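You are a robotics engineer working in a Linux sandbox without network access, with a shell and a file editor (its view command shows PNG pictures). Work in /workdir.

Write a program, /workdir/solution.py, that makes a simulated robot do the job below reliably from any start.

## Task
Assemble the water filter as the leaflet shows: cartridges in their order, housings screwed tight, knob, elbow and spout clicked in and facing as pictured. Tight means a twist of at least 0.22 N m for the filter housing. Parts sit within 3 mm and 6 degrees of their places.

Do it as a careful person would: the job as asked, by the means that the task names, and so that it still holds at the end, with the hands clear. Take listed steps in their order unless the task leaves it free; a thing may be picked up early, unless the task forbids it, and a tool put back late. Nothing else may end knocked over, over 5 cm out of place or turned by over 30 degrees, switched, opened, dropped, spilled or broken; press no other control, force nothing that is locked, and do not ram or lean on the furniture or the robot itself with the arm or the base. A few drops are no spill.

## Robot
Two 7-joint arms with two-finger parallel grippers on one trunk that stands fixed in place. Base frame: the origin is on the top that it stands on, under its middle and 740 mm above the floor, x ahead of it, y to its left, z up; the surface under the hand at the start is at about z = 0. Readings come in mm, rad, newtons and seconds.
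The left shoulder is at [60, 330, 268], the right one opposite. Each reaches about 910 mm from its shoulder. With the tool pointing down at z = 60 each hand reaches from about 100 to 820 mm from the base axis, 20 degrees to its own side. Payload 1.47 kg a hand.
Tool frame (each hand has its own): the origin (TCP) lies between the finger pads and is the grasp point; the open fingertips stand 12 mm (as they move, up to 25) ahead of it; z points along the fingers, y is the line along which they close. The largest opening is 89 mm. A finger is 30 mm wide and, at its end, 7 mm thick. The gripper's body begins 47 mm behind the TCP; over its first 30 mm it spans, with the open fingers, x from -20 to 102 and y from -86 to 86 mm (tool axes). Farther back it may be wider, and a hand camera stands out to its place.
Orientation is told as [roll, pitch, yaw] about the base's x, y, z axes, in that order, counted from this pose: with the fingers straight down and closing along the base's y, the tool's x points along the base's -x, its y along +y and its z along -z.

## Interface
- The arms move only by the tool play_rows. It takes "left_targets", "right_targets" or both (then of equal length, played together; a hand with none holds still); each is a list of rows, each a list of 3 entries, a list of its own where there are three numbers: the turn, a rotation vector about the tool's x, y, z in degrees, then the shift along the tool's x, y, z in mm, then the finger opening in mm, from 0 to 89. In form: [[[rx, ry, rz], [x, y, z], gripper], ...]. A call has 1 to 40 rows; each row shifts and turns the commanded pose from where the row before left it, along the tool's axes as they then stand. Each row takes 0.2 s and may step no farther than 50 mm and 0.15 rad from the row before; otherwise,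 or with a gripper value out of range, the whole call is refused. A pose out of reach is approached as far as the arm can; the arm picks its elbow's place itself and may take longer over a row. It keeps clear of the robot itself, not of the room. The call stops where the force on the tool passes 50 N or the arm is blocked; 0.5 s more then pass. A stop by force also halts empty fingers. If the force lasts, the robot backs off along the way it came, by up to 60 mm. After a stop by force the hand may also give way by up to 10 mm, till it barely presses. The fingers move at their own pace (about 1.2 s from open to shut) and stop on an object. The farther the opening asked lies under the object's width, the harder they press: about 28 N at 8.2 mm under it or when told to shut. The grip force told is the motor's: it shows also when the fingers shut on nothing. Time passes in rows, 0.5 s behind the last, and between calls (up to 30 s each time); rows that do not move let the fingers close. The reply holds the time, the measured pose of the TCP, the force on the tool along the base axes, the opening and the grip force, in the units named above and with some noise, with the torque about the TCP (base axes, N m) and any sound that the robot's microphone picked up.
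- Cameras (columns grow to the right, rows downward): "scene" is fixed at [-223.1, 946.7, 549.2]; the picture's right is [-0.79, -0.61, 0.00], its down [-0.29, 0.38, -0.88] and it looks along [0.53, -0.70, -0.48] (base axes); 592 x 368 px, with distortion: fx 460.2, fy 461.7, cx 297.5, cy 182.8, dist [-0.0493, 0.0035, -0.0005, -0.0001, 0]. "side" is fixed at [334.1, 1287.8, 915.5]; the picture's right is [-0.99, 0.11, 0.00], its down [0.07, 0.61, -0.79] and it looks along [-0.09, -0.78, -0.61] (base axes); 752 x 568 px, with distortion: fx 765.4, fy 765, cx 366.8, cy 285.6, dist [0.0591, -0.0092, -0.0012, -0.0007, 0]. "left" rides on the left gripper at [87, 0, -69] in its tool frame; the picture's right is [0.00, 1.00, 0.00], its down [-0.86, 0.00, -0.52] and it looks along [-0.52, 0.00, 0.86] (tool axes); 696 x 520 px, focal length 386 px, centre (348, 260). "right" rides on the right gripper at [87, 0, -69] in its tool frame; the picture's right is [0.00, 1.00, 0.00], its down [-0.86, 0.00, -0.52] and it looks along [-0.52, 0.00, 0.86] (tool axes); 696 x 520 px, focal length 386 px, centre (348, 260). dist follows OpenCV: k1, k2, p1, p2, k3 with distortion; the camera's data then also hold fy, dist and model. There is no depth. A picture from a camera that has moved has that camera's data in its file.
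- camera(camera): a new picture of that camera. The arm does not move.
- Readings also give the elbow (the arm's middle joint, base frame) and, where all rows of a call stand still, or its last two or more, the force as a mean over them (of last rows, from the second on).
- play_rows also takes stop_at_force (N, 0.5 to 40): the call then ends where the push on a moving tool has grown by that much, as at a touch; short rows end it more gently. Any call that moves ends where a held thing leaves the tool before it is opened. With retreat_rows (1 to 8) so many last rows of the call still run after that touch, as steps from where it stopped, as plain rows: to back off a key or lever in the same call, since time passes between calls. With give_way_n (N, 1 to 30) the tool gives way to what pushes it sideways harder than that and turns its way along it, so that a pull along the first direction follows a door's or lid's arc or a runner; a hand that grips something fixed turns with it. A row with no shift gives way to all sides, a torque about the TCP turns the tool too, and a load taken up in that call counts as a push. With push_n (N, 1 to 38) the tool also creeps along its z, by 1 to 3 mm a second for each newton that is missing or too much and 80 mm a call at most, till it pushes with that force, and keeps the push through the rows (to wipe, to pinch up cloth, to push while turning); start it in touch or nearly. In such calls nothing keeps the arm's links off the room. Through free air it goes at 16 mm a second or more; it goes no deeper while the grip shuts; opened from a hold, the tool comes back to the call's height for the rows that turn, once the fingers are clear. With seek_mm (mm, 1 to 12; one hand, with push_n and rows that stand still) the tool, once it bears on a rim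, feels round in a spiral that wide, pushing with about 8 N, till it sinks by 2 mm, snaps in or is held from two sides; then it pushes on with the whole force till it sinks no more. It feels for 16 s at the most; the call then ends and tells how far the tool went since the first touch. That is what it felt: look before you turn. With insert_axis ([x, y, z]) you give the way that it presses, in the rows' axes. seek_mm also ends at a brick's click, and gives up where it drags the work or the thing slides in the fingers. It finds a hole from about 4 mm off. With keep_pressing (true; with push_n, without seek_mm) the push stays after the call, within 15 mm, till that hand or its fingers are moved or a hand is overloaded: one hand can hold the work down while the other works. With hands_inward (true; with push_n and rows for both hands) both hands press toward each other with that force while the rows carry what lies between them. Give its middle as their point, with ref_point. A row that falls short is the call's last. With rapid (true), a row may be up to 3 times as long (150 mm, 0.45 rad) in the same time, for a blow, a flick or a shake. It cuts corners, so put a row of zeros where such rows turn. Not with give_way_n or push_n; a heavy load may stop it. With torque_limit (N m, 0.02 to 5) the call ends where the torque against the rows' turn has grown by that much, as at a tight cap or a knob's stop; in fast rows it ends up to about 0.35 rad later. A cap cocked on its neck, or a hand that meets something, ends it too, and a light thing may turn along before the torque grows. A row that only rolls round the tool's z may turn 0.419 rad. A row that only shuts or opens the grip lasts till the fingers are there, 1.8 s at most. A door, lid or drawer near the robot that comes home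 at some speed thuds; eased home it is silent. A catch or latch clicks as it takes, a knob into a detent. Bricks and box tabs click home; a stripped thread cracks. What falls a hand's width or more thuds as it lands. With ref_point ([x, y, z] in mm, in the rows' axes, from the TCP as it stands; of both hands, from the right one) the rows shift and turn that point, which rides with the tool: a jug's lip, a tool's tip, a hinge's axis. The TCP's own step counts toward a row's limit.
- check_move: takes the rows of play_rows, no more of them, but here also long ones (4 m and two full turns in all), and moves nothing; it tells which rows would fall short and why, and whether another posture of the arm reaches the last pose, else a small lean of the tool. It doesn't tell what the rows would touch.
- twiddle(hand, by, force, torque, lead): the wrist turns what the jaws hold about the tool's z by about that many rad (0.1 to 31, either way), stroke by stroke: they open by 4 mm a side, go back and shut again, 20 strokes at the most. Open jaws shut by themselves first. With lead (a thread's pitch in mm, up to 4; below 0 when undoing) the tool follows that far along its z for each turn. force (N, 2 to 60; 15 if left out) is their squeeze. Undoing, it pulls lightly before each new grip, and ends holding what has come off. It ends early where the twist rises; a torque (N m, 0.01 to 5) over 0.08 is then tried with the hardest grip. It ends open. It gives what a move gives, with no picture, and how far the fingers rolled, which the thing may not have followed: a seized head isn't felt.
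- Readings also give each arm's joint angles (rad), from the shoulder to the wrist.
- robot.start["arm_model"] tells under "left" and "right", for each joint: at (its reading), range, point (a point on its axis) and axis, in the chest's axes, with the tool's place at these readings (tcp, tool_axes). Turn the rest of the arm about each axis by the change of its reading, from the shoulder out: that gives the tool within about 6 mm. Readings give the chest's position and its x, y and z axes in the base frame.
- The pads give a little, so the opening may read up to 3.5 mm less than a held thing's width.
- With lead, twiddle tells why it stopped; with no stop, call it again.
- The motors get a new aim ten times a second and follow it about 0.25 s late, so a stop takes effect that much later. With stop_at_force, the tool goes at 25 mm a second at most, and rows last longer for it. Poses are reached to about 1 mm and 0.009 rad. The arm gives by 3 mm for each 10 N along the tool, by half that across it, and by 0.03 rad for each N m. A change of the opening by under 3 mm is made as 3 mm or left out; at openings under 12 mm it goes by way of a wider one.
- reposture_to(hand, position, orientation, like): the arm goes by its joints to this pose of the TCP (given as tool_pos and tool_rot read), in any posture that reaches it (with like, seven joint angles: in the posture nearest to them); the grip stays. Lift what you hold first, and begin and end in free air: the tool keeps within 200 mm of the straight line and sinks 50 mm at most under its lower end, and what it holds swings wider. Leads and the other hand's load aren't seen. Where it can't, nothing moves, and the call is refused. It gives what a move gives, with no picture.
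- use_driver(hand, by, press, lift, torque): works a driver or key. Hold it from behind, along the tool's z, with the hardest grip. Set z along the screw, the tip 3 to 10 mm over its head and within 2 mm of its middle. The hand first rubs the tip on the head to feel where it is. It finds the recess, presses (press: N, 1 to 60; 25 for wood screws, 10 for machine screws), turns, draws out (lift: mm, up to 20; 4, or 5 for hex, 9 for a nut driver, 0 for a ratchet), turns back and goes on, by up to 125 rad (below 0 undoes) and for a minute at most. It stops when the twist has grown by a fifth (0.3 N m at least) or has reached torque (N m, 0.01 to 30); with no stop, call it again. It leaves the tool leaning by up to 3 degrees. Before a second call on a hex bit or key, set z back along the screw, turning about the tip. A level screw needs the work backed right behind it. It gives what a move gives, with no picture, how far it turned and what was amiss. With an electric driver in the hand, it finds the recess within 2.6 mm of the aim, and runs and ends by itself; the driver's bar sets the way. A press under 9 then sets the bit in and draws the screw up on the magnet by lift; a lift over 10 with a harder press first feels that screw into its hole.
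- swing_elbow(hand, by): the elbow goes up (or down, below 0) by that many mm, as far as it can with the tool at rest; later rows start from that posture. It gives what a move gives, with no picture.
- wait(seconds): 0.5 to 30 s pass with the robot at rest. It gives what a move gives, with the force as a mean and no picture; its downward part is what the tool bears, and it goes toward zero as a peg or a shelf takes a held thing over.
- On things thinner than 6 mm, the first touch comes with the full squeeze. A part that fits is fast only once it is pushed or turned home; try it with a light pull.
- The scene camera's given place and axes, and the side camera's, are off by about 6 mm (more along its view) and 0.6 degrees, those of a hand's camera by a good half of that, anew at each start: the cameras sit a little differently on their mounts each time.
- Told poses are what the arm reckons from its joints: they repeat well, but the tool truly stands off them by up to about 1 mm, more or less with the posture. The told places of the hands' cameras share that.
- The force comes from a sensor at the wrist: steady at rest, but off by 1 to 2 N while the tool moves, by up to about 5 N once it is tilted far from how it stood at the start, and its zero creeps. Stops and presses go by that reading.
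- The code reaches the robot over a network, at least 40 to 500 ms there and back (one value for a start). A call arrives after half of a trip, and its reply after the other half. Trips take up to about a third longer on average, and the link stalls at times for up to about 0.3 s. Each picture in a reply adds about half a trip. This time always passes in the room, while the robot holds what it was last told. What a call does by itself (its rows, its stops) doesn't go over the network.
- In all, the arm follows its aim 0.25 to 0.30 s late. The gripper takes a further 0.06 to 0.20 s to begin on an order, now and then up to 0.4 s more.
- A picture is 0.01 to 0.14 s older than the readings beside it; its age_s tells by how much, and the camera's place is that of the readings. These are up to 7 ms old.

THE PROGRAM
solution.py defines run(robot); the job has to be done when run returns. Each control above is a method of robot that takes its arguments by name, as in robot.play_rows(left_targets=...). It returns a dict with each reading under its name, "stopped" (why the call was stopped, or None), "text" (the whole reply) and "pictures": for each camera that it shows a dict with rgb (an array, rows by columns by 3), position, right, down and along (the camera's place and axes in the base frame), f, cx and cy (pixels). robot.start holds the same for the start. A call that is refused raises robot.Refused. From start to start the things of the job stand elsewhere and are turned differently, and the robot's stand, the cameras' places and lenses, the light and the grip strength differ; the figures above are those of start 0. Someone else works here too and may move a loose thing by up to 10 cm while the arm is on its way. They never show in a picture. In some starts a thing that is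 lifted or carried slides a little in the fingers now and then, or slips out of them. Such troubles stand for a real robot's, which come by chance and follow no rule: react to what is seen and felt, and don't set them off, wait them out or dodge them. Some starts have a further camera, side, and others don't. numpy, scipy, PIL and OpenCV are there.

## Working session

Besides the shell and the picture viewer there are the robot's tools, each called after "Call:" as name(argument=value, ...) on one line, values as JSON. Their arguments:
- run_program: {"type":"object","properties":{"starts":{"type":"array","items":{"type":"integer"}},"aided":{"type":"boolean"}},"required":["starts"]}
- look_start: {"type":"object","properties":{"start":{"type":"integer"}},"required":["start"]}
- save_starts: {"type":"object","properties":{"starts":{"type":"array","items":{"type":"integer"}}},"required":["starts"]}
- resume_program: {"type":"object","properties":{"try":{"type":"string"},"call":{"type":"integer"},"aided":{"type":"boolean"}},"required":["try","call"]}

Start 0 reads:
time_s: 0.0
left_tool_pos: [370.1, 523.1, 358.5]
left_tool_rot: [0.0, 0.0, 0.0]
left_ft_force: [0.0, 0.0, 0.0]
left_wrist_torque: [0.0, 0.0, 0.0]
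left_finger_gap: 88.8
left_gripper_force: 0.0
left_joint angles: [-0.819, -0.387, 0.208, 2.039, 0.079, 1.482, 2.506]
left_elbow: [25.0, 277.0, 558.9]
right_tool_pos: [390.2, 32.4, 286.1]
right_tool_rot: [0.0, 0.0, 0.002]
right_ft_force: [0.0, 0.0, 0.0]
right_wrist_torque: [0.0, 0.0, 0.0]
right_finger_gap: 88.8
right_gripper_force: 0.0
right_joint angles: [0.735, 0.038, 0.098, 1.829, -0.003, 1.274, -2.307]
right_elbow: [104.0, -282.9, 559.0]
chest position: [0.0, 0.0, 267.8]
chest axes: [[1.0, 0.0004, 0.0], [-0.0004, 1.0, 0.0], [0.0, 0.0, 1.0]]
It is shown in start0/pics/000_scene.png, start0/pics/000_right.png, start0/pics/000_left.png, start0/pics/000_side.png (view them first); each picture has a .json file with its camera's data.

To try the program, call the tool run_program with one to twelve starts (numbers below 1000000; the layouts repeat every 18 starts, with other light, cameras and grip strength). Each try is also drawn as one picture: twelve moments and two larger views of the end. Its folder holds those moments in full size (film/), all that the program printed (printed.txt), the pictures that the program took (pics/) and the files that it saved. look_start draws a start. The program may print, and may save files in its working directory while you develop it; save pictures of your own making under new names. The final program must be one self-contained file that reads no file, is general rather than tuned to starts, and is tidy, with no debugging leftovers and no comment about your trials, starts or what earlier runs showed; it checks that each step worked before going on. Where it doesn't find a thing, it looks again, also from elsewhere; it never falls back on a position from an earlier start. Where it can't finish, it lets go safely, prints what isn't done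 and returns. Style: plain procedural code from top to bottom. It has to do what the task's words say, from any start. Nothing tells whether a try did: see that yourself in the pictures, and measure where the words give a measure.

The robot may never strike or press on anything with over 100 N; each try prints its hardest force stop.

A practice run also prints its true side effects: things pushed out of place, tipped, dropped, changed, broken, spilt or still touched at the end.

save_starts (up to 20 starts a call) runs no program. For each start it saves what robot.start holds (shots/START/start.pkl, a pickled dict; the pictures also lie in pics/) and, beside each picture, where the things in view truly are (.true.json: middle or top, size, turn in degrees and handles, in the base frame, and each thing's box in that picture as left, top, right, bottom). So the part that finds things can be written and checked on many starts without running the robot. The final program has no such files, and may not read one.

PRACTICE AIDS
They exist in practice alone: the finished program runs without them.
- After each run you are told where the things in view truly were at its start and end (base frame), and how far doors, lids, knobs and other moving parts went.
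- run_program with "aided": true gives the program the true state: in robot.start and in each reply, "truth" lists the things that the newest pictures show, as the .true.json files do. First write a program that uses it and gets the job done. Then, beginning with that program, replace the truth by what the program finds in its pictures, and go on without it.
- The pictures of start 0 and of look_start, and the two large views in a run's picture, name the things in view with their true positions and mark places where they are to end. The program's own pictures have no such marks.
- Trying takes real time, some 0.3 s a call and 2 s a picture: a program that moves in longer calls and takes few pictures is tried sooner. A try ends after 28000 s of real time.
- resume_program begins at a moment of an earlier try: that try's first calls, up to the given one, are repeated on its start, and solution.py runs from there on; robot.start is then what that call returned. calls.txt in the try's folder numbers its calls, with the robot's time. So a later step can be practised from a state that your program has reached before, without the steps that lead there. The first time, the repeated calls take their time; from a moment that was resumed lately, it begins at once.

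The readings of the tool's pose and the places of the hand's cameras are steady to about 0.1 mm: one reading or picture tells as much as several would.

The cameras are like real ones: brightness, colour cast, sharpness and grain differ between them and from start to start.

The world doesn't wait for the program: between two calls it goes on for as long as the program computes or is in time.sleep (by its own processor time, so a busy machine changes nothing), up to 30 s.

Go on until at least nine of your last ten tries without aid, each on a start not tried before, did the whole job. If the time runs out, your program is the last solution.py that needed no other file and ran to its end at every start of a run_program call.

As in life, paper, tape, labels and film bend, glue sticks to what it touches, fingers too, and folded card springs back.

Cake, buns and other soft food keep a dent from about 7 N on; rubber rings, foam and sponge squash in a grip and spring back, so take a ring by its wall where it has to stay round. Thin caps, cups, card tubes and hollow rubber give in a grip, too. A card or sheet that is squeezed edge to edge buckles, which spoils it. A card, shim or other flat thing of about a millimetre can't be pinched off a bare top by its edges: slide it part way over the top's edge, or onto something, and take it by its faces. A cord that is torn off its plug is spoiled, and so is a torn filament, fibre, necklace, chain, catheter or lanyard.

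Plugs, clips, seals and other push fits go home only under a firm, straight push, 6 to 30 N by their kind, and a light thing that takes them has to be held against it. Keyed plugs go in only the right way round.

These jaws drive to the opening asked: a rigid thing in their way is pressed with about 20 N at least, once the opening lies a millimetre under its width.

```bash
cd /workdir; ls -laR . | head -50; cat start0/pics/*.json; nproc; free -g; python3 -c "import numpy, scipy, cv2, PIL; print(numpy.__version__, scipy.__version__, cv2.__version__, PIL.__version__)"; python3 --version; pip list 2>/dev/null
```

```text
.:
total 16
drwxr-xr-x  4 agent agent 4096 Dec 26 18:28 .
drwxr-xr-x 22 root  root  4096 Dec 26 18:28 ..
drwxr-xr-x  2 agent agent 4096 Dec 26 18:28 pics
drwxr-xr-x  3 agent agent 4096 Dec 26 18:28 start0

./pics:
total 8
drwxr-xr-x 2 agent agent 4096 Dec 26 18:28 .
drwxr-xr-x 4 agent agent 4096 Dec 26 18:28 ..

./start0:
total 12
drwxr-xr-x 3 agent agent 4096 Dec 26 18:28 .
drwxr-xr-x 4 agent agent 4096 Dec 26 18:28 ..
drwxr-xr-x 2 agent agent 4096 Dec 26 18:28 pics

./start0/pics:
total 1940
drwxr-xr-x 2 agent agent   4096 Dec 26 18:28 .
drwxr-xr-x 3 agent agent   4096 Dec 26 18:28 ..
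-rw-r--r-- 1 agent agent    193 Jan  1  1970 000_left.json
-rw-r--r-- 1 agent agent 432149 Jan  1  1970 000_left.png
-rw-r--r-- 1 agent agent    193 Jan  1  1970 000_right.json
-rw-r--r-- 1 agent agent 557045 Jan  1  1970 000_right.png
-rw-r--r-- 1 agent agent    274 Jan  1  1970 000_scene.json
-rw-r--r-- 1 agent agent 305011 Jan  1  1970 000_scene.png
-rw-r--r-- 1 agent agent    275 Jan  1  1970 000_side.json
-rw-r--r-- 1 agent agent 661260 Jan  1  1970 000_side.png
{"position": [283.4, 523.0, 428.1], "right": [0.0023, 1.0, 0.0004], "down": [0.8551, -0.0022, 0.5185], "along": [0.5185, -0.0009, -0.8551], "f": 385.8, "cx": 348.0, "cy": 260.0, "age_s": 0.041}{"position": [303.5, 31.8, 355.3], "right": [0.0004, 1.0, -0.0001], "down": [0.8553, -0.0004, 0.5182], "along": [0.5182, -0.0003, -0.8553], "f": 385.8, "cx": 348.0, "cy": 260.0, "age_s": 0.042}{"position": [-223.1, 946.7, 549.2], "right": [-0.7938, -0.6081, 0.0], "down": [-0.29, 0.3785, -0.879], "along": [0.5345, -0.6978, -0.4768], "f": 460.2, "cx": 297.5, "cy": 182.8, "fy": 461.7, "dist": [-0.0493, 0.0035, -0.0005, -0.0001, 0], "model": "radial", "age_s": 0.034}{"position": [334.1, 1287.8, 915.5], "right": [-0.994, 0.1096, 0.0], "down": [0.0673, 0.6109, -0.7889], "along": [-0.0864, -0.7841, -0.6146], "f": 765.4, "cx": 366.8, "cy": 285.6, "fy": 765.0, "dist": [0.0591, -0.0092, -0.0012, -0.0007, 0], "model": "radial", "age_s": 0.053}2
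               total        used        free      shared  buff/cache   available
Mem:               3           0           3           0           0           3
Swap:              0           0           0
2.3.5 1.16.1 4.12.0 12.3.0
Python 3.13.15
```

View /workdir/start0/pics/000_scene.png

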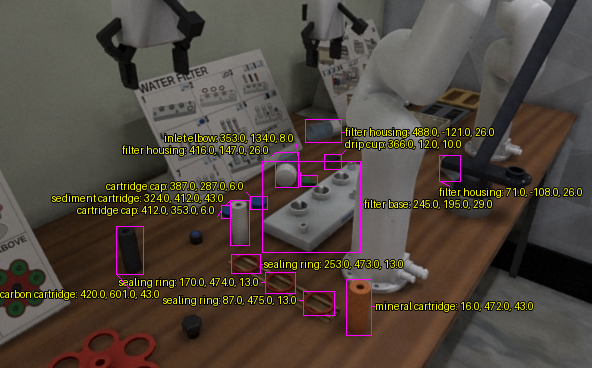

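View /workdir/start0/pics/000_right.png

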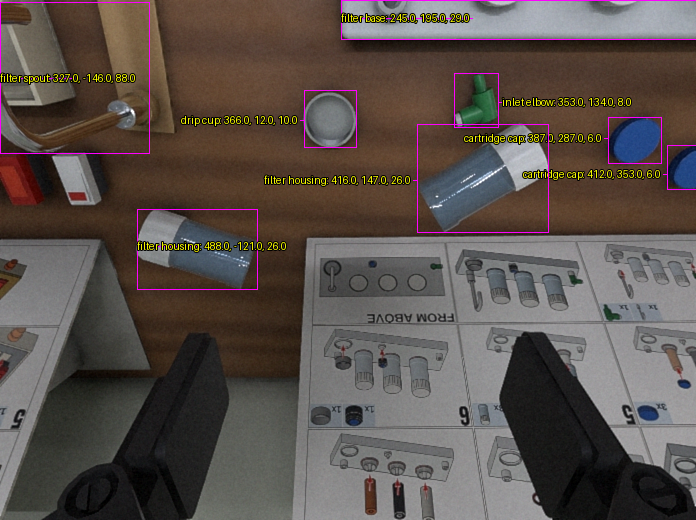

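View /workdir/start0/pics/000_left.png

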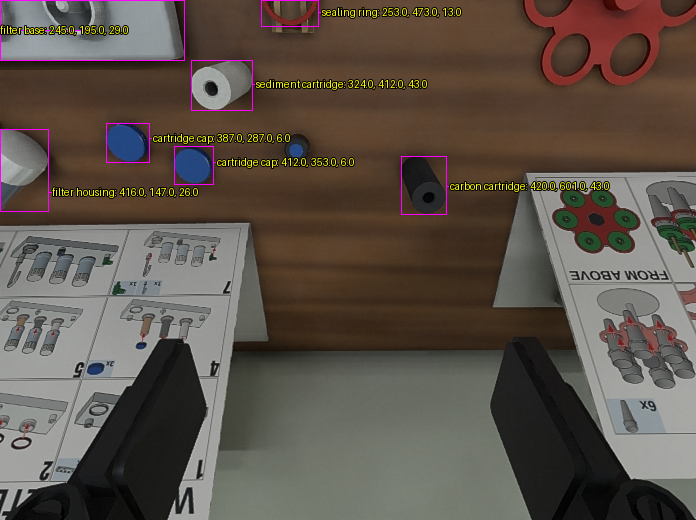

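View /workdir/start0/pics/000_side.png

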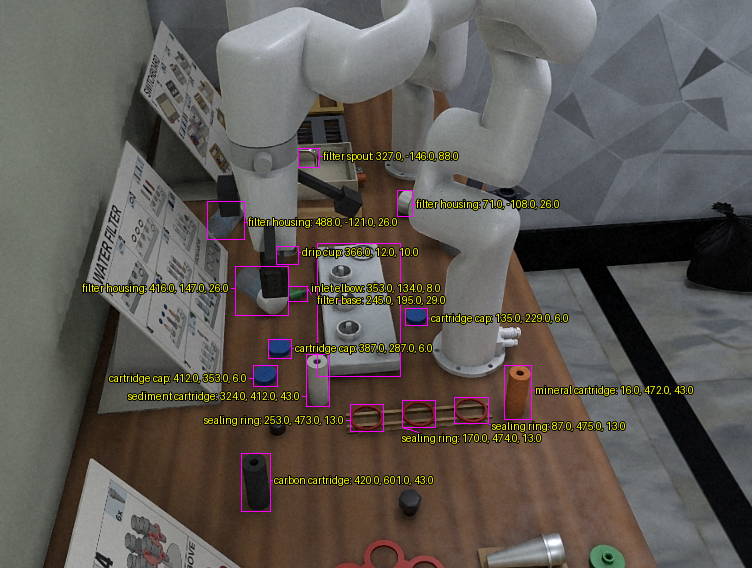

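Call:
save_starts(starts=[0,1,2,3,4,5,6,7,8,9,10,11,12,13,14,15,16,17])

```text
shots/0: start.pkl, pics/000_scene.true.json, pics/000_right.true.json, pics/000_left.true.json, pics/000_side.true.json
shots/1: start.pkl, pics/000_scene.true.json, pics/000_right.true.json, pics/000_left.true.json, pics/000_side.true.json
shots/2: start.pkl, pics/000_scene.true.json, pics/000_right.true.json, pics/000_left.true.json, pics/000_side.true.json
shots/3: start.pkl, pics/000_scene.true.json, pics/000_right.true.json, pics/000_left.true.json, pics/000_side.true.json
shots/4: start.pkl, pics/000_scene.true.json, pics/000_right.true.json, pics/000_left.true.json, pics/000_side.true.json
shots/5: start.pkl, pics/000_scene.true.json, pics/000_right.true.json, pics/000_left.true.json, pics/000_side.true.json
shots/6: start.pkl, pics/000_scene.true.json, pics/000_right.true.json, pics/000_left.true.json, pics/000_side.true.json
shots/7: start.pkl, pics/000_scene.true.json, pics/000_right.true.json, pics/000_left.true.json, pics/000_side.true.json
shots/8: start.pkl, pics/000_scene.true.json, pics/000_right.true.json, pics/000_left.true.json, pics/000_side.true.json
shots/9: start.pkl, pics/000_scene.true.json, pics/000_right.true.json, pics/000_left.true.json, pics/000_side.true.json
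shots/10: start.pkl, pics/000_scene.true.json, pics/000_right.true.json, pics/000_left.true.json, pics/000_side.true.json
shots/11: start.pkl, pics/000_scene.true.json, pics/000_right.true.json, pics/000_left.true.json, pics/000_side.true.json
shots/12: start.pkl, pics/000_scene.true.json, pics/000_right.true.json, pics/000_left.true.json, pics/000_side.true.json
shots/13: start.pkl, pics/000_scene.true.json, pics/000_right.true.json, pics/000_left.true.json, pics/000_side.true.json
shots/14: start.pkl, pics/000_scene.true.json, pics/000_right.true.json, pics/000_left.true.json, pics/000_side.true.json
shots/15: start.pkl, pics/000_scene.true.json, pics/000_right.true.json, pics/000_left.true.json, pics/000_side.true.json
shots/16: start.pkl, pics/000_scene.true.json, pics/000_right.true.json, pics/000_left.true.json, pics/000_side.true.json
shots/17: start.pkl, pics/000_scene.true.json, pics/000_right.true.json, pics/000_left.true.json, pics/000_side.true.json
```

```bash
cd /workdir; ls -la shots/0 shots/0/pics; cat shots/0/pics/000_side.true.json; echo; python3 -c "
import pickle
s=pickle.load(open('shots/0/start.pkl','rb'))
for k,v in s.items():
    if k=='pictures':
        for c,p in v.items(): print(c,{a:(b if a!='rgb' else b.shape) for a,b in p.items()})
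    else: print(k,repr(v))
"
```

```text
shots/0:
total 4028
drwxr-xr-x  3 agent agent    4096 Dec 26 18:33 .
drwxr-xr-x 20 agent agent    4096 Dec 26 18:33 ..
drwxr-xr-x  2 agent agent    4096 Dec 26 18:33 pics
-rw-r--r--  1 agent agent 4111745 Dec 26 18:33 start.pkl

shots/0/pics:
total 1992
drwxr-xr-x 2 agent agent   4096 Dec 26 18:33 .
drwxr-xr-x 3 agent agent   4096 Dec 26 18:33 ..
-rw-r--r-- 1 agent agent    193 Jan  1  1970 000_left.json
-rw-r--r-- 1 agent agent 440592 Jan  1  1970 000_left.png
-rw-r--r-- 1 agent agent   2447 Jan  1  1970 000_left.true.json
-rw-r--r-- 1 agent agent    193 Jan  1  1970 000_right.json
-rw-r--r-- 1 agent agent 580917 Jan  1  1970 000_right.png
-rw-r--r-- 1 agent agent   2479 Jan  1  1970 000_right.true.json
-rw-r--r-- 1 agent agent    274 Jan  1  1970 000_scene.json
-rw-r--r-- 1 agent agent 296710 Jan  1  1970 000_scene.png
-rw-r--r-- 1 agent agent   2662 Jan  1  1970 000_scene.true.json
-rw-r--r-- 1 agent agent    275 Jan  1  1970 000_side.json
-rw-r--r-- 1 agent agent 672085 Jan  1  1970 000_side.png
-rw-r--r-- 1 agent agent   2720 Jan  1  1970 000_side.true.json
{"time_s": 0.0, "things": [{"name": "filter base", "centre": [245.0, 195.0, 29.0], "size": [345.0, 122.0, 58.0], "yaw": -90.0, "tilt": 0, "foot_top_z": [0.0, 58.0], "box": [317, 243, 400, 376]}, {"name": "sealing ring", "centre": [87.0, 475.0, 13.0], "size": [52.0, 52.0, 4.0], "yaw": 89.0, "tilt": 0, "foot_top_z": [11.0, 16.0], "box": [454, 397, 488, 423]}, {"name": "sediment cartridge", "centre": [324.0, 412.0, 43.0], "size": [32.0, 30.0, 85.0], "yaw": 39.0, "tilt": 0, "foot_top_z": [0.0, 85.0], "box": [306, 354, 329, 406]}, {"name": "cartridge cap", "centre": [412.0, 353.0, 6.0], "size": [39.0, 39.0, 11.0], "yaw": 79.0, "tilt": 0, "foot_top_z": [0.0, 11.0], "box": [253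, 365, 277, 386]}, {"name": "sealing ring", "centre": [170.0, 474.0, 13.0], "size": [52.0, 52.0, 4.0], "yaw": 89.0, "tilt": 0, "foot_top_z": [11.0, 16.0], "box": [402, 400, 435, 427]}, {"name": "carbon cartridge", "centre": [420.0, 601.0, 43.0], "size": [32.0, 30.0, 85.0], "yaw": -13.0, "tilt": 0, "foot_top_z": [0.0, 85.0], "box": [241, 453, 270, 511]}, {"name": "cartridge cap", "centre": [135.0, 229.0, 6.0], "size": [39.0, 39.0, 11.0], "yaw": -2.0, "tilt": 0, "foot_top_z": [0.0, 11.0], "box": [405, 308, 427, 325]}, {"name": "sealing ring", "centre": [253.0, 473.0, 13.0], "size": [52.0, 52.0, 4.0], "yaw": 89.0, "tilt": 0, "foot_top_z": [11.0, 16.0], "box": [350, 404, 383, 431]}, {"name": "mineral cartridge", "centre": [16.0, 472.0, 43.0], "size": [32.0, 30.0, 85.0], "yaw": 65.0, "tilt": 0, "foot_top_z": [0.0, 85.0], "box": [504, 365, 531, 419]}, {"name": "cartridge cap", "centre": [387.0, 287.0, 6.0], "size": [39.0, 39.0, 11.0], "yaw": -178.0, "tilt": 0, "foot_top_z": [0.0, 11.0], "box": [268, 339, 291, 358]}, {"name": "drip cup", "centre": [366.0, 12.0, 10.0], "size": [44.0, 44.0, 20.0], "yaw": 165.0, "tilt": 0, "foot_top_z": [0.0, 20.0], "box": [276, 246, 298, 264]}, {"name": "filter housing", "centre": [416.0, 147.0, 26.0], "size": [51.0, 51.0, 100.0], "yaw": 124.0, "tilt": 90, "foot_top_z": [0.0, 51.0], "box": [235, 266, 288, 315]}, {"name": "filter housing", "centre": [488.0, -121.0, 26.0], "size": [51.0, 51.0, 100.0], "yaw": -112.0, "tilt": 90, "foot_top_z": [0.0, 51.0], "box": [207, 201, 244, 239]}, {"name": "filter housing", "centre": [71.0, -108.0, 26.0], "size": [51.0, 51.0, 100.0], "yaw": -42.0, "tilt": 90, "foot_top_z": [0.0, 51.0], "box": [397, 190, 412, 216]}, {"name": "filter spout", "centre": [327.0, -146.0, 88.0], "size": [21.0, 81.0, 155.0], "yaw": -94.0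, "tilt": 0, "foot_top_z": [10.0, 165.0], "box": [298, 148, 319, 167]}, {"name": "inlet elbow", "centre": [353.0, 134.0, 8.0], "size": [34.0, 17.0, 40.0], "yaw": 112.0, "tilt": 90, "foot_top_z": [-1.0, 17.0], "box": [288, 286, 307, 301]}]}
stopped None
text 'time_s: 0.0\nleft_tool_pos: [370.1, 523.1, 358.5]\nleft_tool_rot: [0.0, 0.0, 0.0]\nleft_ft_force: [0.0, 0.0, 0.0]\nleft_wrist_torque: [0.0, 0.0, 0.0]\nleft_finger_gap: 88.8\nleft_gripper_force: 0.0\nleft_joint angles: [-0.819, -0.387, 0.208, 2.039, 0.079, 1.482, 2.506]\nleft_elbow: [25.0, 277.0, 558.9]\nright_tool_pos: [390.2, 32.4, 286.1]\nright_tool_rot: [0.0, 0.0, 0.002]\nright_ft_force: [0.0, 0.0, 0.0]\nright_wrist_torque: [0.0, 0.0, 0.0]\nright_finger_gap: 88.8\nright_gripper_force: 0.0\nright_joint angles: [0.735, 0.038, 0.098, 1.829, -0.003, 1.274, -2.307]\nright_elbow: [104.0, -282.9, 559.0]\nchest position: [0.0, 0.0, 267.8]\nchest axes: [[1.0, 0.0004, 0.0], [-0.0004, 1.0, 0.0], [0.0, 0.0, 1.0]]'
time_s 0.0
left_tool_pos [370.1, 523.1, 358.5]
left_tool_rot [0.0, 0.0, 0.0]
left_ft_force [0.0, 0.0, 0.0]
left_wrist_torque [0.0, 0.0, 0.0]
left_finger_gap 88.8
left_gripper_force 0.0
left_joint angles [-0.819, -0.387, 0.208, 2.039, 0.079, 1.482, 2.506]
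left_elbow [25.0, 277.0, 558.9]
right_tool_pos [390.2, 32.4, 286.1]
right_tool_rot [0.0, 0.0, 0.002]
right_ft_force [0.0, 0.0, 0.0]
right_wrist_torque [0.0, 0.0, 0.0]
right_finger_gap 88.8
right_gripper_force 0.0
right_joint angles [0.735, 0.038, 0.098, 1.829, -0.003, 1.274, -2.307]
right_elbow [104.0, -282.9, 559.0]
chest position [0.0, 0.0, 267.8]
chest axes [[1.0, 0.0004, 0.0], [-0.0004, 1.0, 0.0], [0.0, 0.0, 1.0]]
scene {'position': array([-223.1,  946.7,  549.2]), 'right': array([-0.7938, -0.6081,  0.    ]), 'down': array([-0.29  ,  0.3785, -0.879 ]), 'along': array([ 0.5345, -0.6978, -0.4768]), 'f': 460.2, 'cx': 297.5, 'cy': 182.8, 'fy': 461.7, 'dist': array([-0.0493,  0.0035, -0.0005, -0.0001,  0.    ]), 'model': 'radial', 'age_s': 0.034, 'rgb': (368, 592, 3)}
right {'position': array([303.5,  31.8, 355.3]), 'right': array([ 4.e-04,  1.e+00, -1.e-04]), 'down': array([ 8.553e-01, -4.000e-04,  5.182e-01]), 'along': array([ 5.182e-01, -3.000e-04, -8.553e-01]), 'f': 385.8, 'cx': 348.0, 'cy': 260.0, 'age_s': 0.042, 'rgb': (520, 696, 3)}
left {'position': array([283.4, 523. , 428.1]), 'right': array([2.3e-03, 1.0e+00, 4.0e-04]), 'down': array([ 0.8551, -0.0022,  0.5185]), 'along': array([ 0.5185, -0.0009, -0.8551]), 'f': 385.8, 'cx': 348.0, 'cy': 260.0, 'age_s': 0.041, 'rgb': (520, 696, 3)}
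side {'position': array([ 334.1, 1287.8,  915.5]), 'right': array([-0.994 ,  0.1096,  0.    ]), 'down': array([ 0.0673,  0.6109, -0.7889]), 'along': array([-0.0864, -0.7841, -0.6146]), 'f': 765.4, 'cx': 366.8, 'cy': 285.6, 'fy': 765.0, 'dist': array([ 0.0591, -0.0092, -0.0012, -0.0007,  0.    ]), 'model': 'radial', 'age_s': 0.053, 'rgb': (568, 752, 3)}
arm_model {'left': {'at': [-0.81891, -0.38694, 0.207, 2.03889, 0.07819, 1.48196, 2.50682], 'range': [[-3.05433, 3.05433], [-2.02458, 2.05949], [-3.05433, 3.05433], [-0.05236, 3.15905], [-3.05433, 3.05433], [-1.65806, 3.10669], [-3.05433, 3.05433]], 'point': [[60.0, 330.0, 0.0], [60.0, 330.0, 0.0], [-15.5, 249.2, 271.4], [24.9, 276.6, 290.8], [308.8, 477.8, 337.5], [308.8, 477.8, 337.5], [370.1, 522.8, 240.5]], 'axis': [[0.0, 0.0, -1.0], [-0.7304, 0.683, 0.0], [0.2577, 0.2756, -0.9261], [-0.5848, 0.8074, 0.0776], [-0.8027, -0.5899, 0.0882], [-0.5922, 0.8058, -0.0002], [-0.0005, -0.0002, 1.0]], 'slides': [False, False, False, False, False, False, False], 'tcp': [370.2, 522.9, 90.7], 'tool_axes': [[-1.0, 0.001, -0.0005], [0.001, 1.0, 0.0002], [0.0005, 0.0002, -1.0]]}, 'right': {'at': [0.73548, 0.03892, 0.09791, 1.82893, -0.00401, 1.27392, -2.30802], 'range': [[-3.05433, 3.05433], [-2.02458, 2.05949], [-3.05433, 3.05433], [-0.05236, 3.15905], [-3.05433, 3.05433], [-1.65806, 3.10669], [-3.05433, 3.05433]], 'point': [[60.0, -330.0, 0.0], [60.0, -330.0, 0.0], [68.5, -322.3, 292.8], [103.7, -283.5, 290.8], [339.1, -24.2, 264.7], [339.1, -24.2, 264.7], [390.2, 32.1, 167.7]], 'axis': [[0.0, 0.0, 1.0], [-0.6709, 0.7415, 0.0], [0.0289, 0.0261, 0.9992], [-0.7402, 0.6724, 0.0038], [0.6422, 0.7085, -0.2925], [-0.7409, 0.6716, 0.0], [0.0001, 0.0001, -1.0]], 'slides': [False, False, False, False, False, False, False], 'tcp': [390.2, 32.1,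 17.9], 'tool_axes': [[-1.0, -0.0009, -0.0001], [-0.0009, 1.0, 0.0001], [0.0001, 0.0001, -1.0]]}}
```

```bash
cd /workdir; mkdir -p tools view; cat > tools/sheet.py <<'E'
import sys, cv2, numpy as np
def sheet(files, out, cols, scale=1.0, label=True):
    ims=[cv2.imread(f) for f in files]
    h=max(i.shape[0] for i in ims); w=max(i.shape[1] for i in ims)
    rows=(len(ims)+cols-1)//cols
    S=np.zeros((rows*h,cols*w,3),np.uint8)
    for k,(i,f) in enumerate(zip(ims,files)):
        r,c=divmod(k,cols); i=i.copy()
        if label: cv2.putText(i,f[-32:],(4,16),0,0.5,(0,255,255),1)
        S[r*h:r*h+i.shape[0],c*w:c*w+i.shape[1]]=i
    if scale!=1: S=cv2.resize(S,None,fx=scale,fy=scale,interpolation=cv2.INTER_AREA if scale<1 else cv2.INTER_CUBIC)
    cv2.imwrite(out,S)
if __name__=='__main__':
    sheet(sys.argv[4:],sys.argv[1],int(sys.argv[2]),float(sys.argv[3]))
E
python3 tools/sheet.py view/a.png 3 0.85 shots/{0,1,2,3,4,5,6,7,8}/pics/000_side.png
python3 tools/sheet.py view/b.png 3 0.85 shots/{9,10,11,12,13,14,15,16,17}/pics/000_side.png
python3 - <<'E'
import json,glob
for s in range(18):
    seen={}
    for f in glob.glob(f'shots/{s}/pics/*.true.json'):
        for t in json.load(open(f))['things']:
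            seen[(t['name'],tuple(t['centre']))]=t
    print('start',s)
    print('; '.join(f"{k[0].replace('filter ','').replace(' cartridge','')} {[int(v) for v in k[1]]} y{int(t['yaw'])}" + (f" t{t['tilt']}" if t['tilt'] else '') for k,t in sorted(seen.items())))
E
```

```text
start 0
carbon [420, 601, 43] y-13; cartridge cap [135, 229, 6] y-2; cartridge cap [387, 287, 6] y-178; cartridge cap [412, 353, 6] y79; drip cup [366, 12, 10] y165; base [245, 195, 29] y-90; housing [71, -108, 26] y-42 t90; housing [416, 147, 26] y124 t90; housing [488, -121, 26] y-112 t90; spout [327, -146, 88] y-94; inlet elbow [353, 134, 8] y112 t90; mineral [16, 472, 43] y65; sealing ring [87, 475, 13] y89; sealing ring [170, 474, 13] y89; sealing ring [253, 473, 13] y89; sediment [324, 412, 43] y39
start 1
carbon [109, 579, 43] y180; cartridge cap [275, 447, 6] y5; cartridge cap [418, 293, 6] y28; cartridge cap [440, 198, 6] y170; drip cup [451, 0, 10] y-112; base [302, 160, 29] y-91; housing [147, 150, 26] y-138 t90; housing [182, -125, 26] y166 t90; housing [460, 112, 26] y-2 t90; spout [379, -109, 88] y-81; inlet elbow [149, 8, 8] y21 t90; mineral [509, 577, 43] y22; sealing ring [232, 532, 13] y87; sealing ring [314, 527, 13] y87; sealing ring [397, 523, 13] y87; sediment [414, 609, 43] y-152
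start 2
carbon [493, 119, 43] y-7; cartridge cap [134, 240, 6] y120; cartridge cap [427, 102, 6] y121; cartridge cap [450, -26, 6] y116; drip cup [415, -118, 10] y170; base [298, 52, 29] y-92; housing [119, -67, 26] y140 t90; housing [150, -220, 26] y78 t90; housing [480, -217, 26] y-165 t90; spout [373, -277, 88] y-90; inlet elbow [389, -336, 8] y152 t90; mineral [499, 426, 43] y30; sealing ring [360, 333, 13] y99; sealing ring [442, 346, 13] y99; sealing ring [524, 359, 13] y99; sediment [213, 412, 43] y33
start 3
carbon [570, 323, 43] y116; cartridge cap [148, 219, 6] y-50; cartridge cap [169, 5, 6] y105; cartridge cap [466, 277, 6] y158; drip cup [196, -85, 10] y101; base [308, 50, 29] y-93; housing [311, -200, 26] y-44 t90; housing [468, -41, 26] y47 t90; housing [496, -269, 26] y-79 t90; spout [300, -313, 88] y-93; inlet elbow [380, -162, 8] y-103 t90; mineral [190, 371, 43] y-171; sealing ring [286, 349, 13] y100; sealing ring [368, 364, 13] y100; sealing ring [450, 378, 13] y100; sediment [191, 109, 43] y131
start 4
carbon [146, 44, 43] y162; cartridge cap [261, -333, 6] y-40; cartridge cap [385, 281, 6] y173; cartridge cap [463, 168, 6] y-142; drip cup [137, -77, 10] y-127; base [271, -71, 29] y-93; housing [40, -209, 26] y34 t90; housing [349, -350, 26] y91 t90; housing [424, -93, 26] y-24 t90; spout [288, -452, 88] y-94; inlet elbow [421, -244, 8] y-36 t90; mineral [127, 134, 43] y-131; sealing ring [210, 187, 13] y93; sealing ring [292, 192, 13] y93; sealing ring [375, 197, 13] y93; sediment [497, 265, 43] y-51
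start 5
carbon [535, 460, 43] y158; cartridge cap [401, 76, 6] y146; cartridge cap [440, 247, 6] y2; cartridge cap [474, 349, 6] y-158; drip cup [474, 180, 10] y54; base [285, 207, 29] y-89; housing [137, 54, 26] y77 t90; housing [342, -13, 50] y81; housing [448, -21, 26] y88 t90; spout [395, -132, 88] y-83; inlet elbow [194, -126, 8] y61 t90; mineral [403, 354, 43] y16; sealing ring [186, 480, 13] y82; sealing ring [268, 469, 13] y82; sealing ring [350, 458, 13] y82; sediment [161, 248, 43] y72
start 6
carbon [401, 460, 43] y155; cartridge cap [195, 230, 6] y51; cartridge cap [429, 325, 6] y21; cartridge cap [485, 60, 6] y27; drip cup [101, -70, 10] y43; base [322, 6, 29] y-93; housing [170, 104, 26] y-98 t90; housing [480, -49, 26] y-86 t90; housing [539, -237, 26] y88 t90; spout [359, -282, 88] y-98; inlet elbow [181, -88, 8] y-26 t90; mineral [468, 175, 43] y99; sealing ring [156, 373, 13] y84; sealing ring [239, 364, 13] y84; sealing ring [321, 355, 13] y84; sediment [40, 162, 43] y-22
start 7
carbon [109, 670, 43] y-136; cartridge cap [181, 476, 6] y-28; cartridge cap [449, 546, 6] y1; cartridge cap [533, 674, 6] y-86; drip cup [169, 185, 10] y87; base [295, 345, 29] y-90; housing [54, 175, 26] y134 t90; housing [128, -22, 26] y133 t90; housing [439, 396, 26] y-31 t90; spout [388, 88, 88] y-77; inlet elbow [481, 123, 8] y45 t90; mineral [347, 756, 43] y-53; sealing ring [205, 642, 13] y90; sealing ring [288, 642, 13] y90; sealing ring [371, 642, 13] y90; sediment [446, 728, 43] y-179
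start 8
carbon [114, 432, 43] y26; cartridge cap [186, 279, 6] y76; cartridge cap [362, 462, 6] y-27; cartridge cap [435, 437, 6] y72; drip cup [463, 63, 10] y4; base [304, 216, 29] y-91; housing [85, 114, 26] y-92 t90; housing [442, 209, 26] y-161 t90; housing [487, -71, 26] y-55 t90; spout [371, -91, 88] y-92; inlet elbow [182, 130, 8] y-60 t90; mineral [408, 327, 43] y-177; sealing ring [148, 505, 13] y129; sealing ring [213, 557, 13] y129; sealing ring [277, 609, 13] y129; sediment [515, 578, 43] y-24
start 9
carbon [485, 288, 43] y-86; cartridge cap [127, 247, 6] y-166; cartridge cap [217, 370, 6] y114; cartridge cap [455, 382, 6] y-53; drip cup [470, 17, 10] y-164; base [314, 138, 29] y-87; housing [139, -18, 26] y32 t90; housing [277, -93, 50] y100; housing [490, -120, 26] y6 t90; spout [363, -170, 88] y-91; inlet elbow [270, -237, 8] y91 t90; mineral [179, 571, 43] y58; sealing ring [286, 482, 13] y81; sealing ring [368, 469, 13] y81; sealing ring [450, 456, 13] y81; sediment [435, 314, 43] y175
start 10
carbon [159, 344, 43] y-61; cartridge cap [116, 167, 6] y21; cartridge cap [151, 51, 6] y0; cartridge cap [458, 226, 6] y-105; drip cup [483, -120, 10] y12; base [312, 169, 29] y-92; housing [147, -134, 26] y20 t90; housing [431, 86, 26] y76 t90; housing [572, -178, 26] y-108 t90; spout [373, -177, 88] y-90; inlet elbow [152, 44, 19] y-162 t90; mineral [190, 412, 43] y135; sealing ring [281, 432, 13] y74; sealing ring [361, 410, 13] y74; sealing ring [441, 387, 13] y74; sediment [533, 526, 43] y-157
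start 11
carbon [382, 498, 43] y58; cartridge cap [429, 239, 6] y-56; cartridge cap [475, 170, 6] y120; cartridge cap [490, 324, 6] y115; drip cup [139, -86, 10] y104; base [295, 95, 29] y-90; housing [161, -11, 26] y-8 t90; housing [265, -129, 26] y-15 t90; housing [450, -36, 26] y-174 t90; spout [373, -210, 88] y-93; inlet elbow [336, -273, 8] y0 t90; mineral [178, 64, 43] y-141; sealing ring [156, 435, 13] y53; sealing ring [222, 385, 13] y53; sealing ring [289, 335, 13] y53; sediment [413, 53, 43] y-79
start 12
carbon [495, 116, 43] y-152; cartridge cap [138, 482, 6] y76; cartridge cap [457, 219, 6] y178; cartridge cap [481, 400, 6] y-64; drip cup [477, -96, 10] y-78; base [316, 177, 29] y-89; housing [140, -98, 26] y-5 t90; housing [164, 9, 26] y-51 t90; housing [331, -97, 26] y40 t90; spout [361, -202, 88] y-94; inlet elbow [475, -173, 8] y-111 t90; mineral [432, 293, 43] y-115; sealing ring [269, 470, 13] y99; sealing ring [350, 484, 13] y99; sealing ring [432, 497, 13] y99; sediment [520, 510, 43] y-100
start 13
carbon [355, 0, 43] y152; cartridge cap [375, -93, 6] y45; cartridge cap [387, 315, 6] y-128; cartridge cap [414, 386, 6] y102; drip cup [124, -25, 10] y159; base [245, 95, 29] y-90; housing [61, -168, 26] y-145 t90; housing [413, -158, 26] y-110 t90; housing [414, 107, 26] y-92 t90; spout [293, -177, 88] y-93; inlet elbow [410, 21, 8] y-35 t90; mineral [448, 225, 43] y32; sealing ring [161, 383, 13] y101; sealing ring [242, 398, 13] y101; sealing ring [324, 414, 13] y101; sediment [65, 112, 43] y18
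start 14
carbon [155, -37, 43] y38; cartridge cap [359, 437, 6] y-75; cartridge cap [430, 196, 6] y87; cartridge cap [439, 77, 6] y100; drip cup [475, -182, 10] y137; base [295, -5, 29] y-90; housing [243, -238, 26] y10 t90; housing [380, -232, 26] y66 t90; housing [463, -62, 26] y98 t90; spout [351, -353, 88] y-91; inlet elbow [512, -275, 8] y-24 t90; mineral [98, 29, 43] y-138; sealing ring [258, 283, 13] y92; sealing ring [341, 285, 13] y92; sealing ring [424, 288, 13] y92; sediment [406, 137, 43] y-138
start 15
carbon [444, 562, 43] y-29; cartridge cap [116, 510, 6] y-78; cartridge cap [321, 734, 6] y135; cartridge cap [454, 189, 6] y-119; drip cup [402, 419, 10] y67; base [287, 335, 29] y-92; housing [46, 144, 26] y-180 t90; housing [446, 303, 26] y104 t90; housing [548, 50, 26] y166 t90; spout [394, 86, 88] y-79; inlet elbow [548, -25, 8] y-161 t90; mineral [143, 407, 43] y-22; sealing ring [262, 654, 13] y85; sealing ring [345, 646, 13] y85; sealing ring [427, 639, 13] y85; sediment [140, 626, 43] y71
start 16
carbon [413, 112, 43] y171; cartridge cap [110, 142, 6] y126; cartridge cap [117, 59, 6] y113; cartridge cap [375, 228, 6] y142; drip cup [309, -258, 10] y-166; base [259, -6, 29] y-91; housing [127, -64, 26] y-55 t90; housing [226, -282, 26] y104 t90; housing [424, -238, 26] y-63 t90; spout [415, -347, 88] y-84; inlet elbow [95, -231, 8] y35 t90; mineral [373, -63, 43] y-27; sealing ring [189, 343, 13] y85; sealing ring [271, 335, 13] y85; sealing ring [354, 328, 13] y85; sediment [42, 220, 43] y166
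start 17
carbon [408, 11, 43] y-60; cartridge cap [414, 346, 6] y149; cartridge cap [434, 99, 6] y-166; cartridge cap [452, 227, 6] y-39; drip cup [425, -84, 10] y-3; base [295, 145, 29] y-90; housing [98, -183, 26] y-47 t90; housing [112, 92, 26] y84 t90; housing [308, -101, 26] y-123 t90; spout [399, -199, 88] y-97; inlet elbow [482, 34, 8] y-129 t90; mineral [482, 359, 43] y-89; sealing ring [203, 513, 13] y83; sealing ring [285, 503, 13] y83; sealing ring [368, 492, 13] y83; sediment [261, 427, 43] y-119
```

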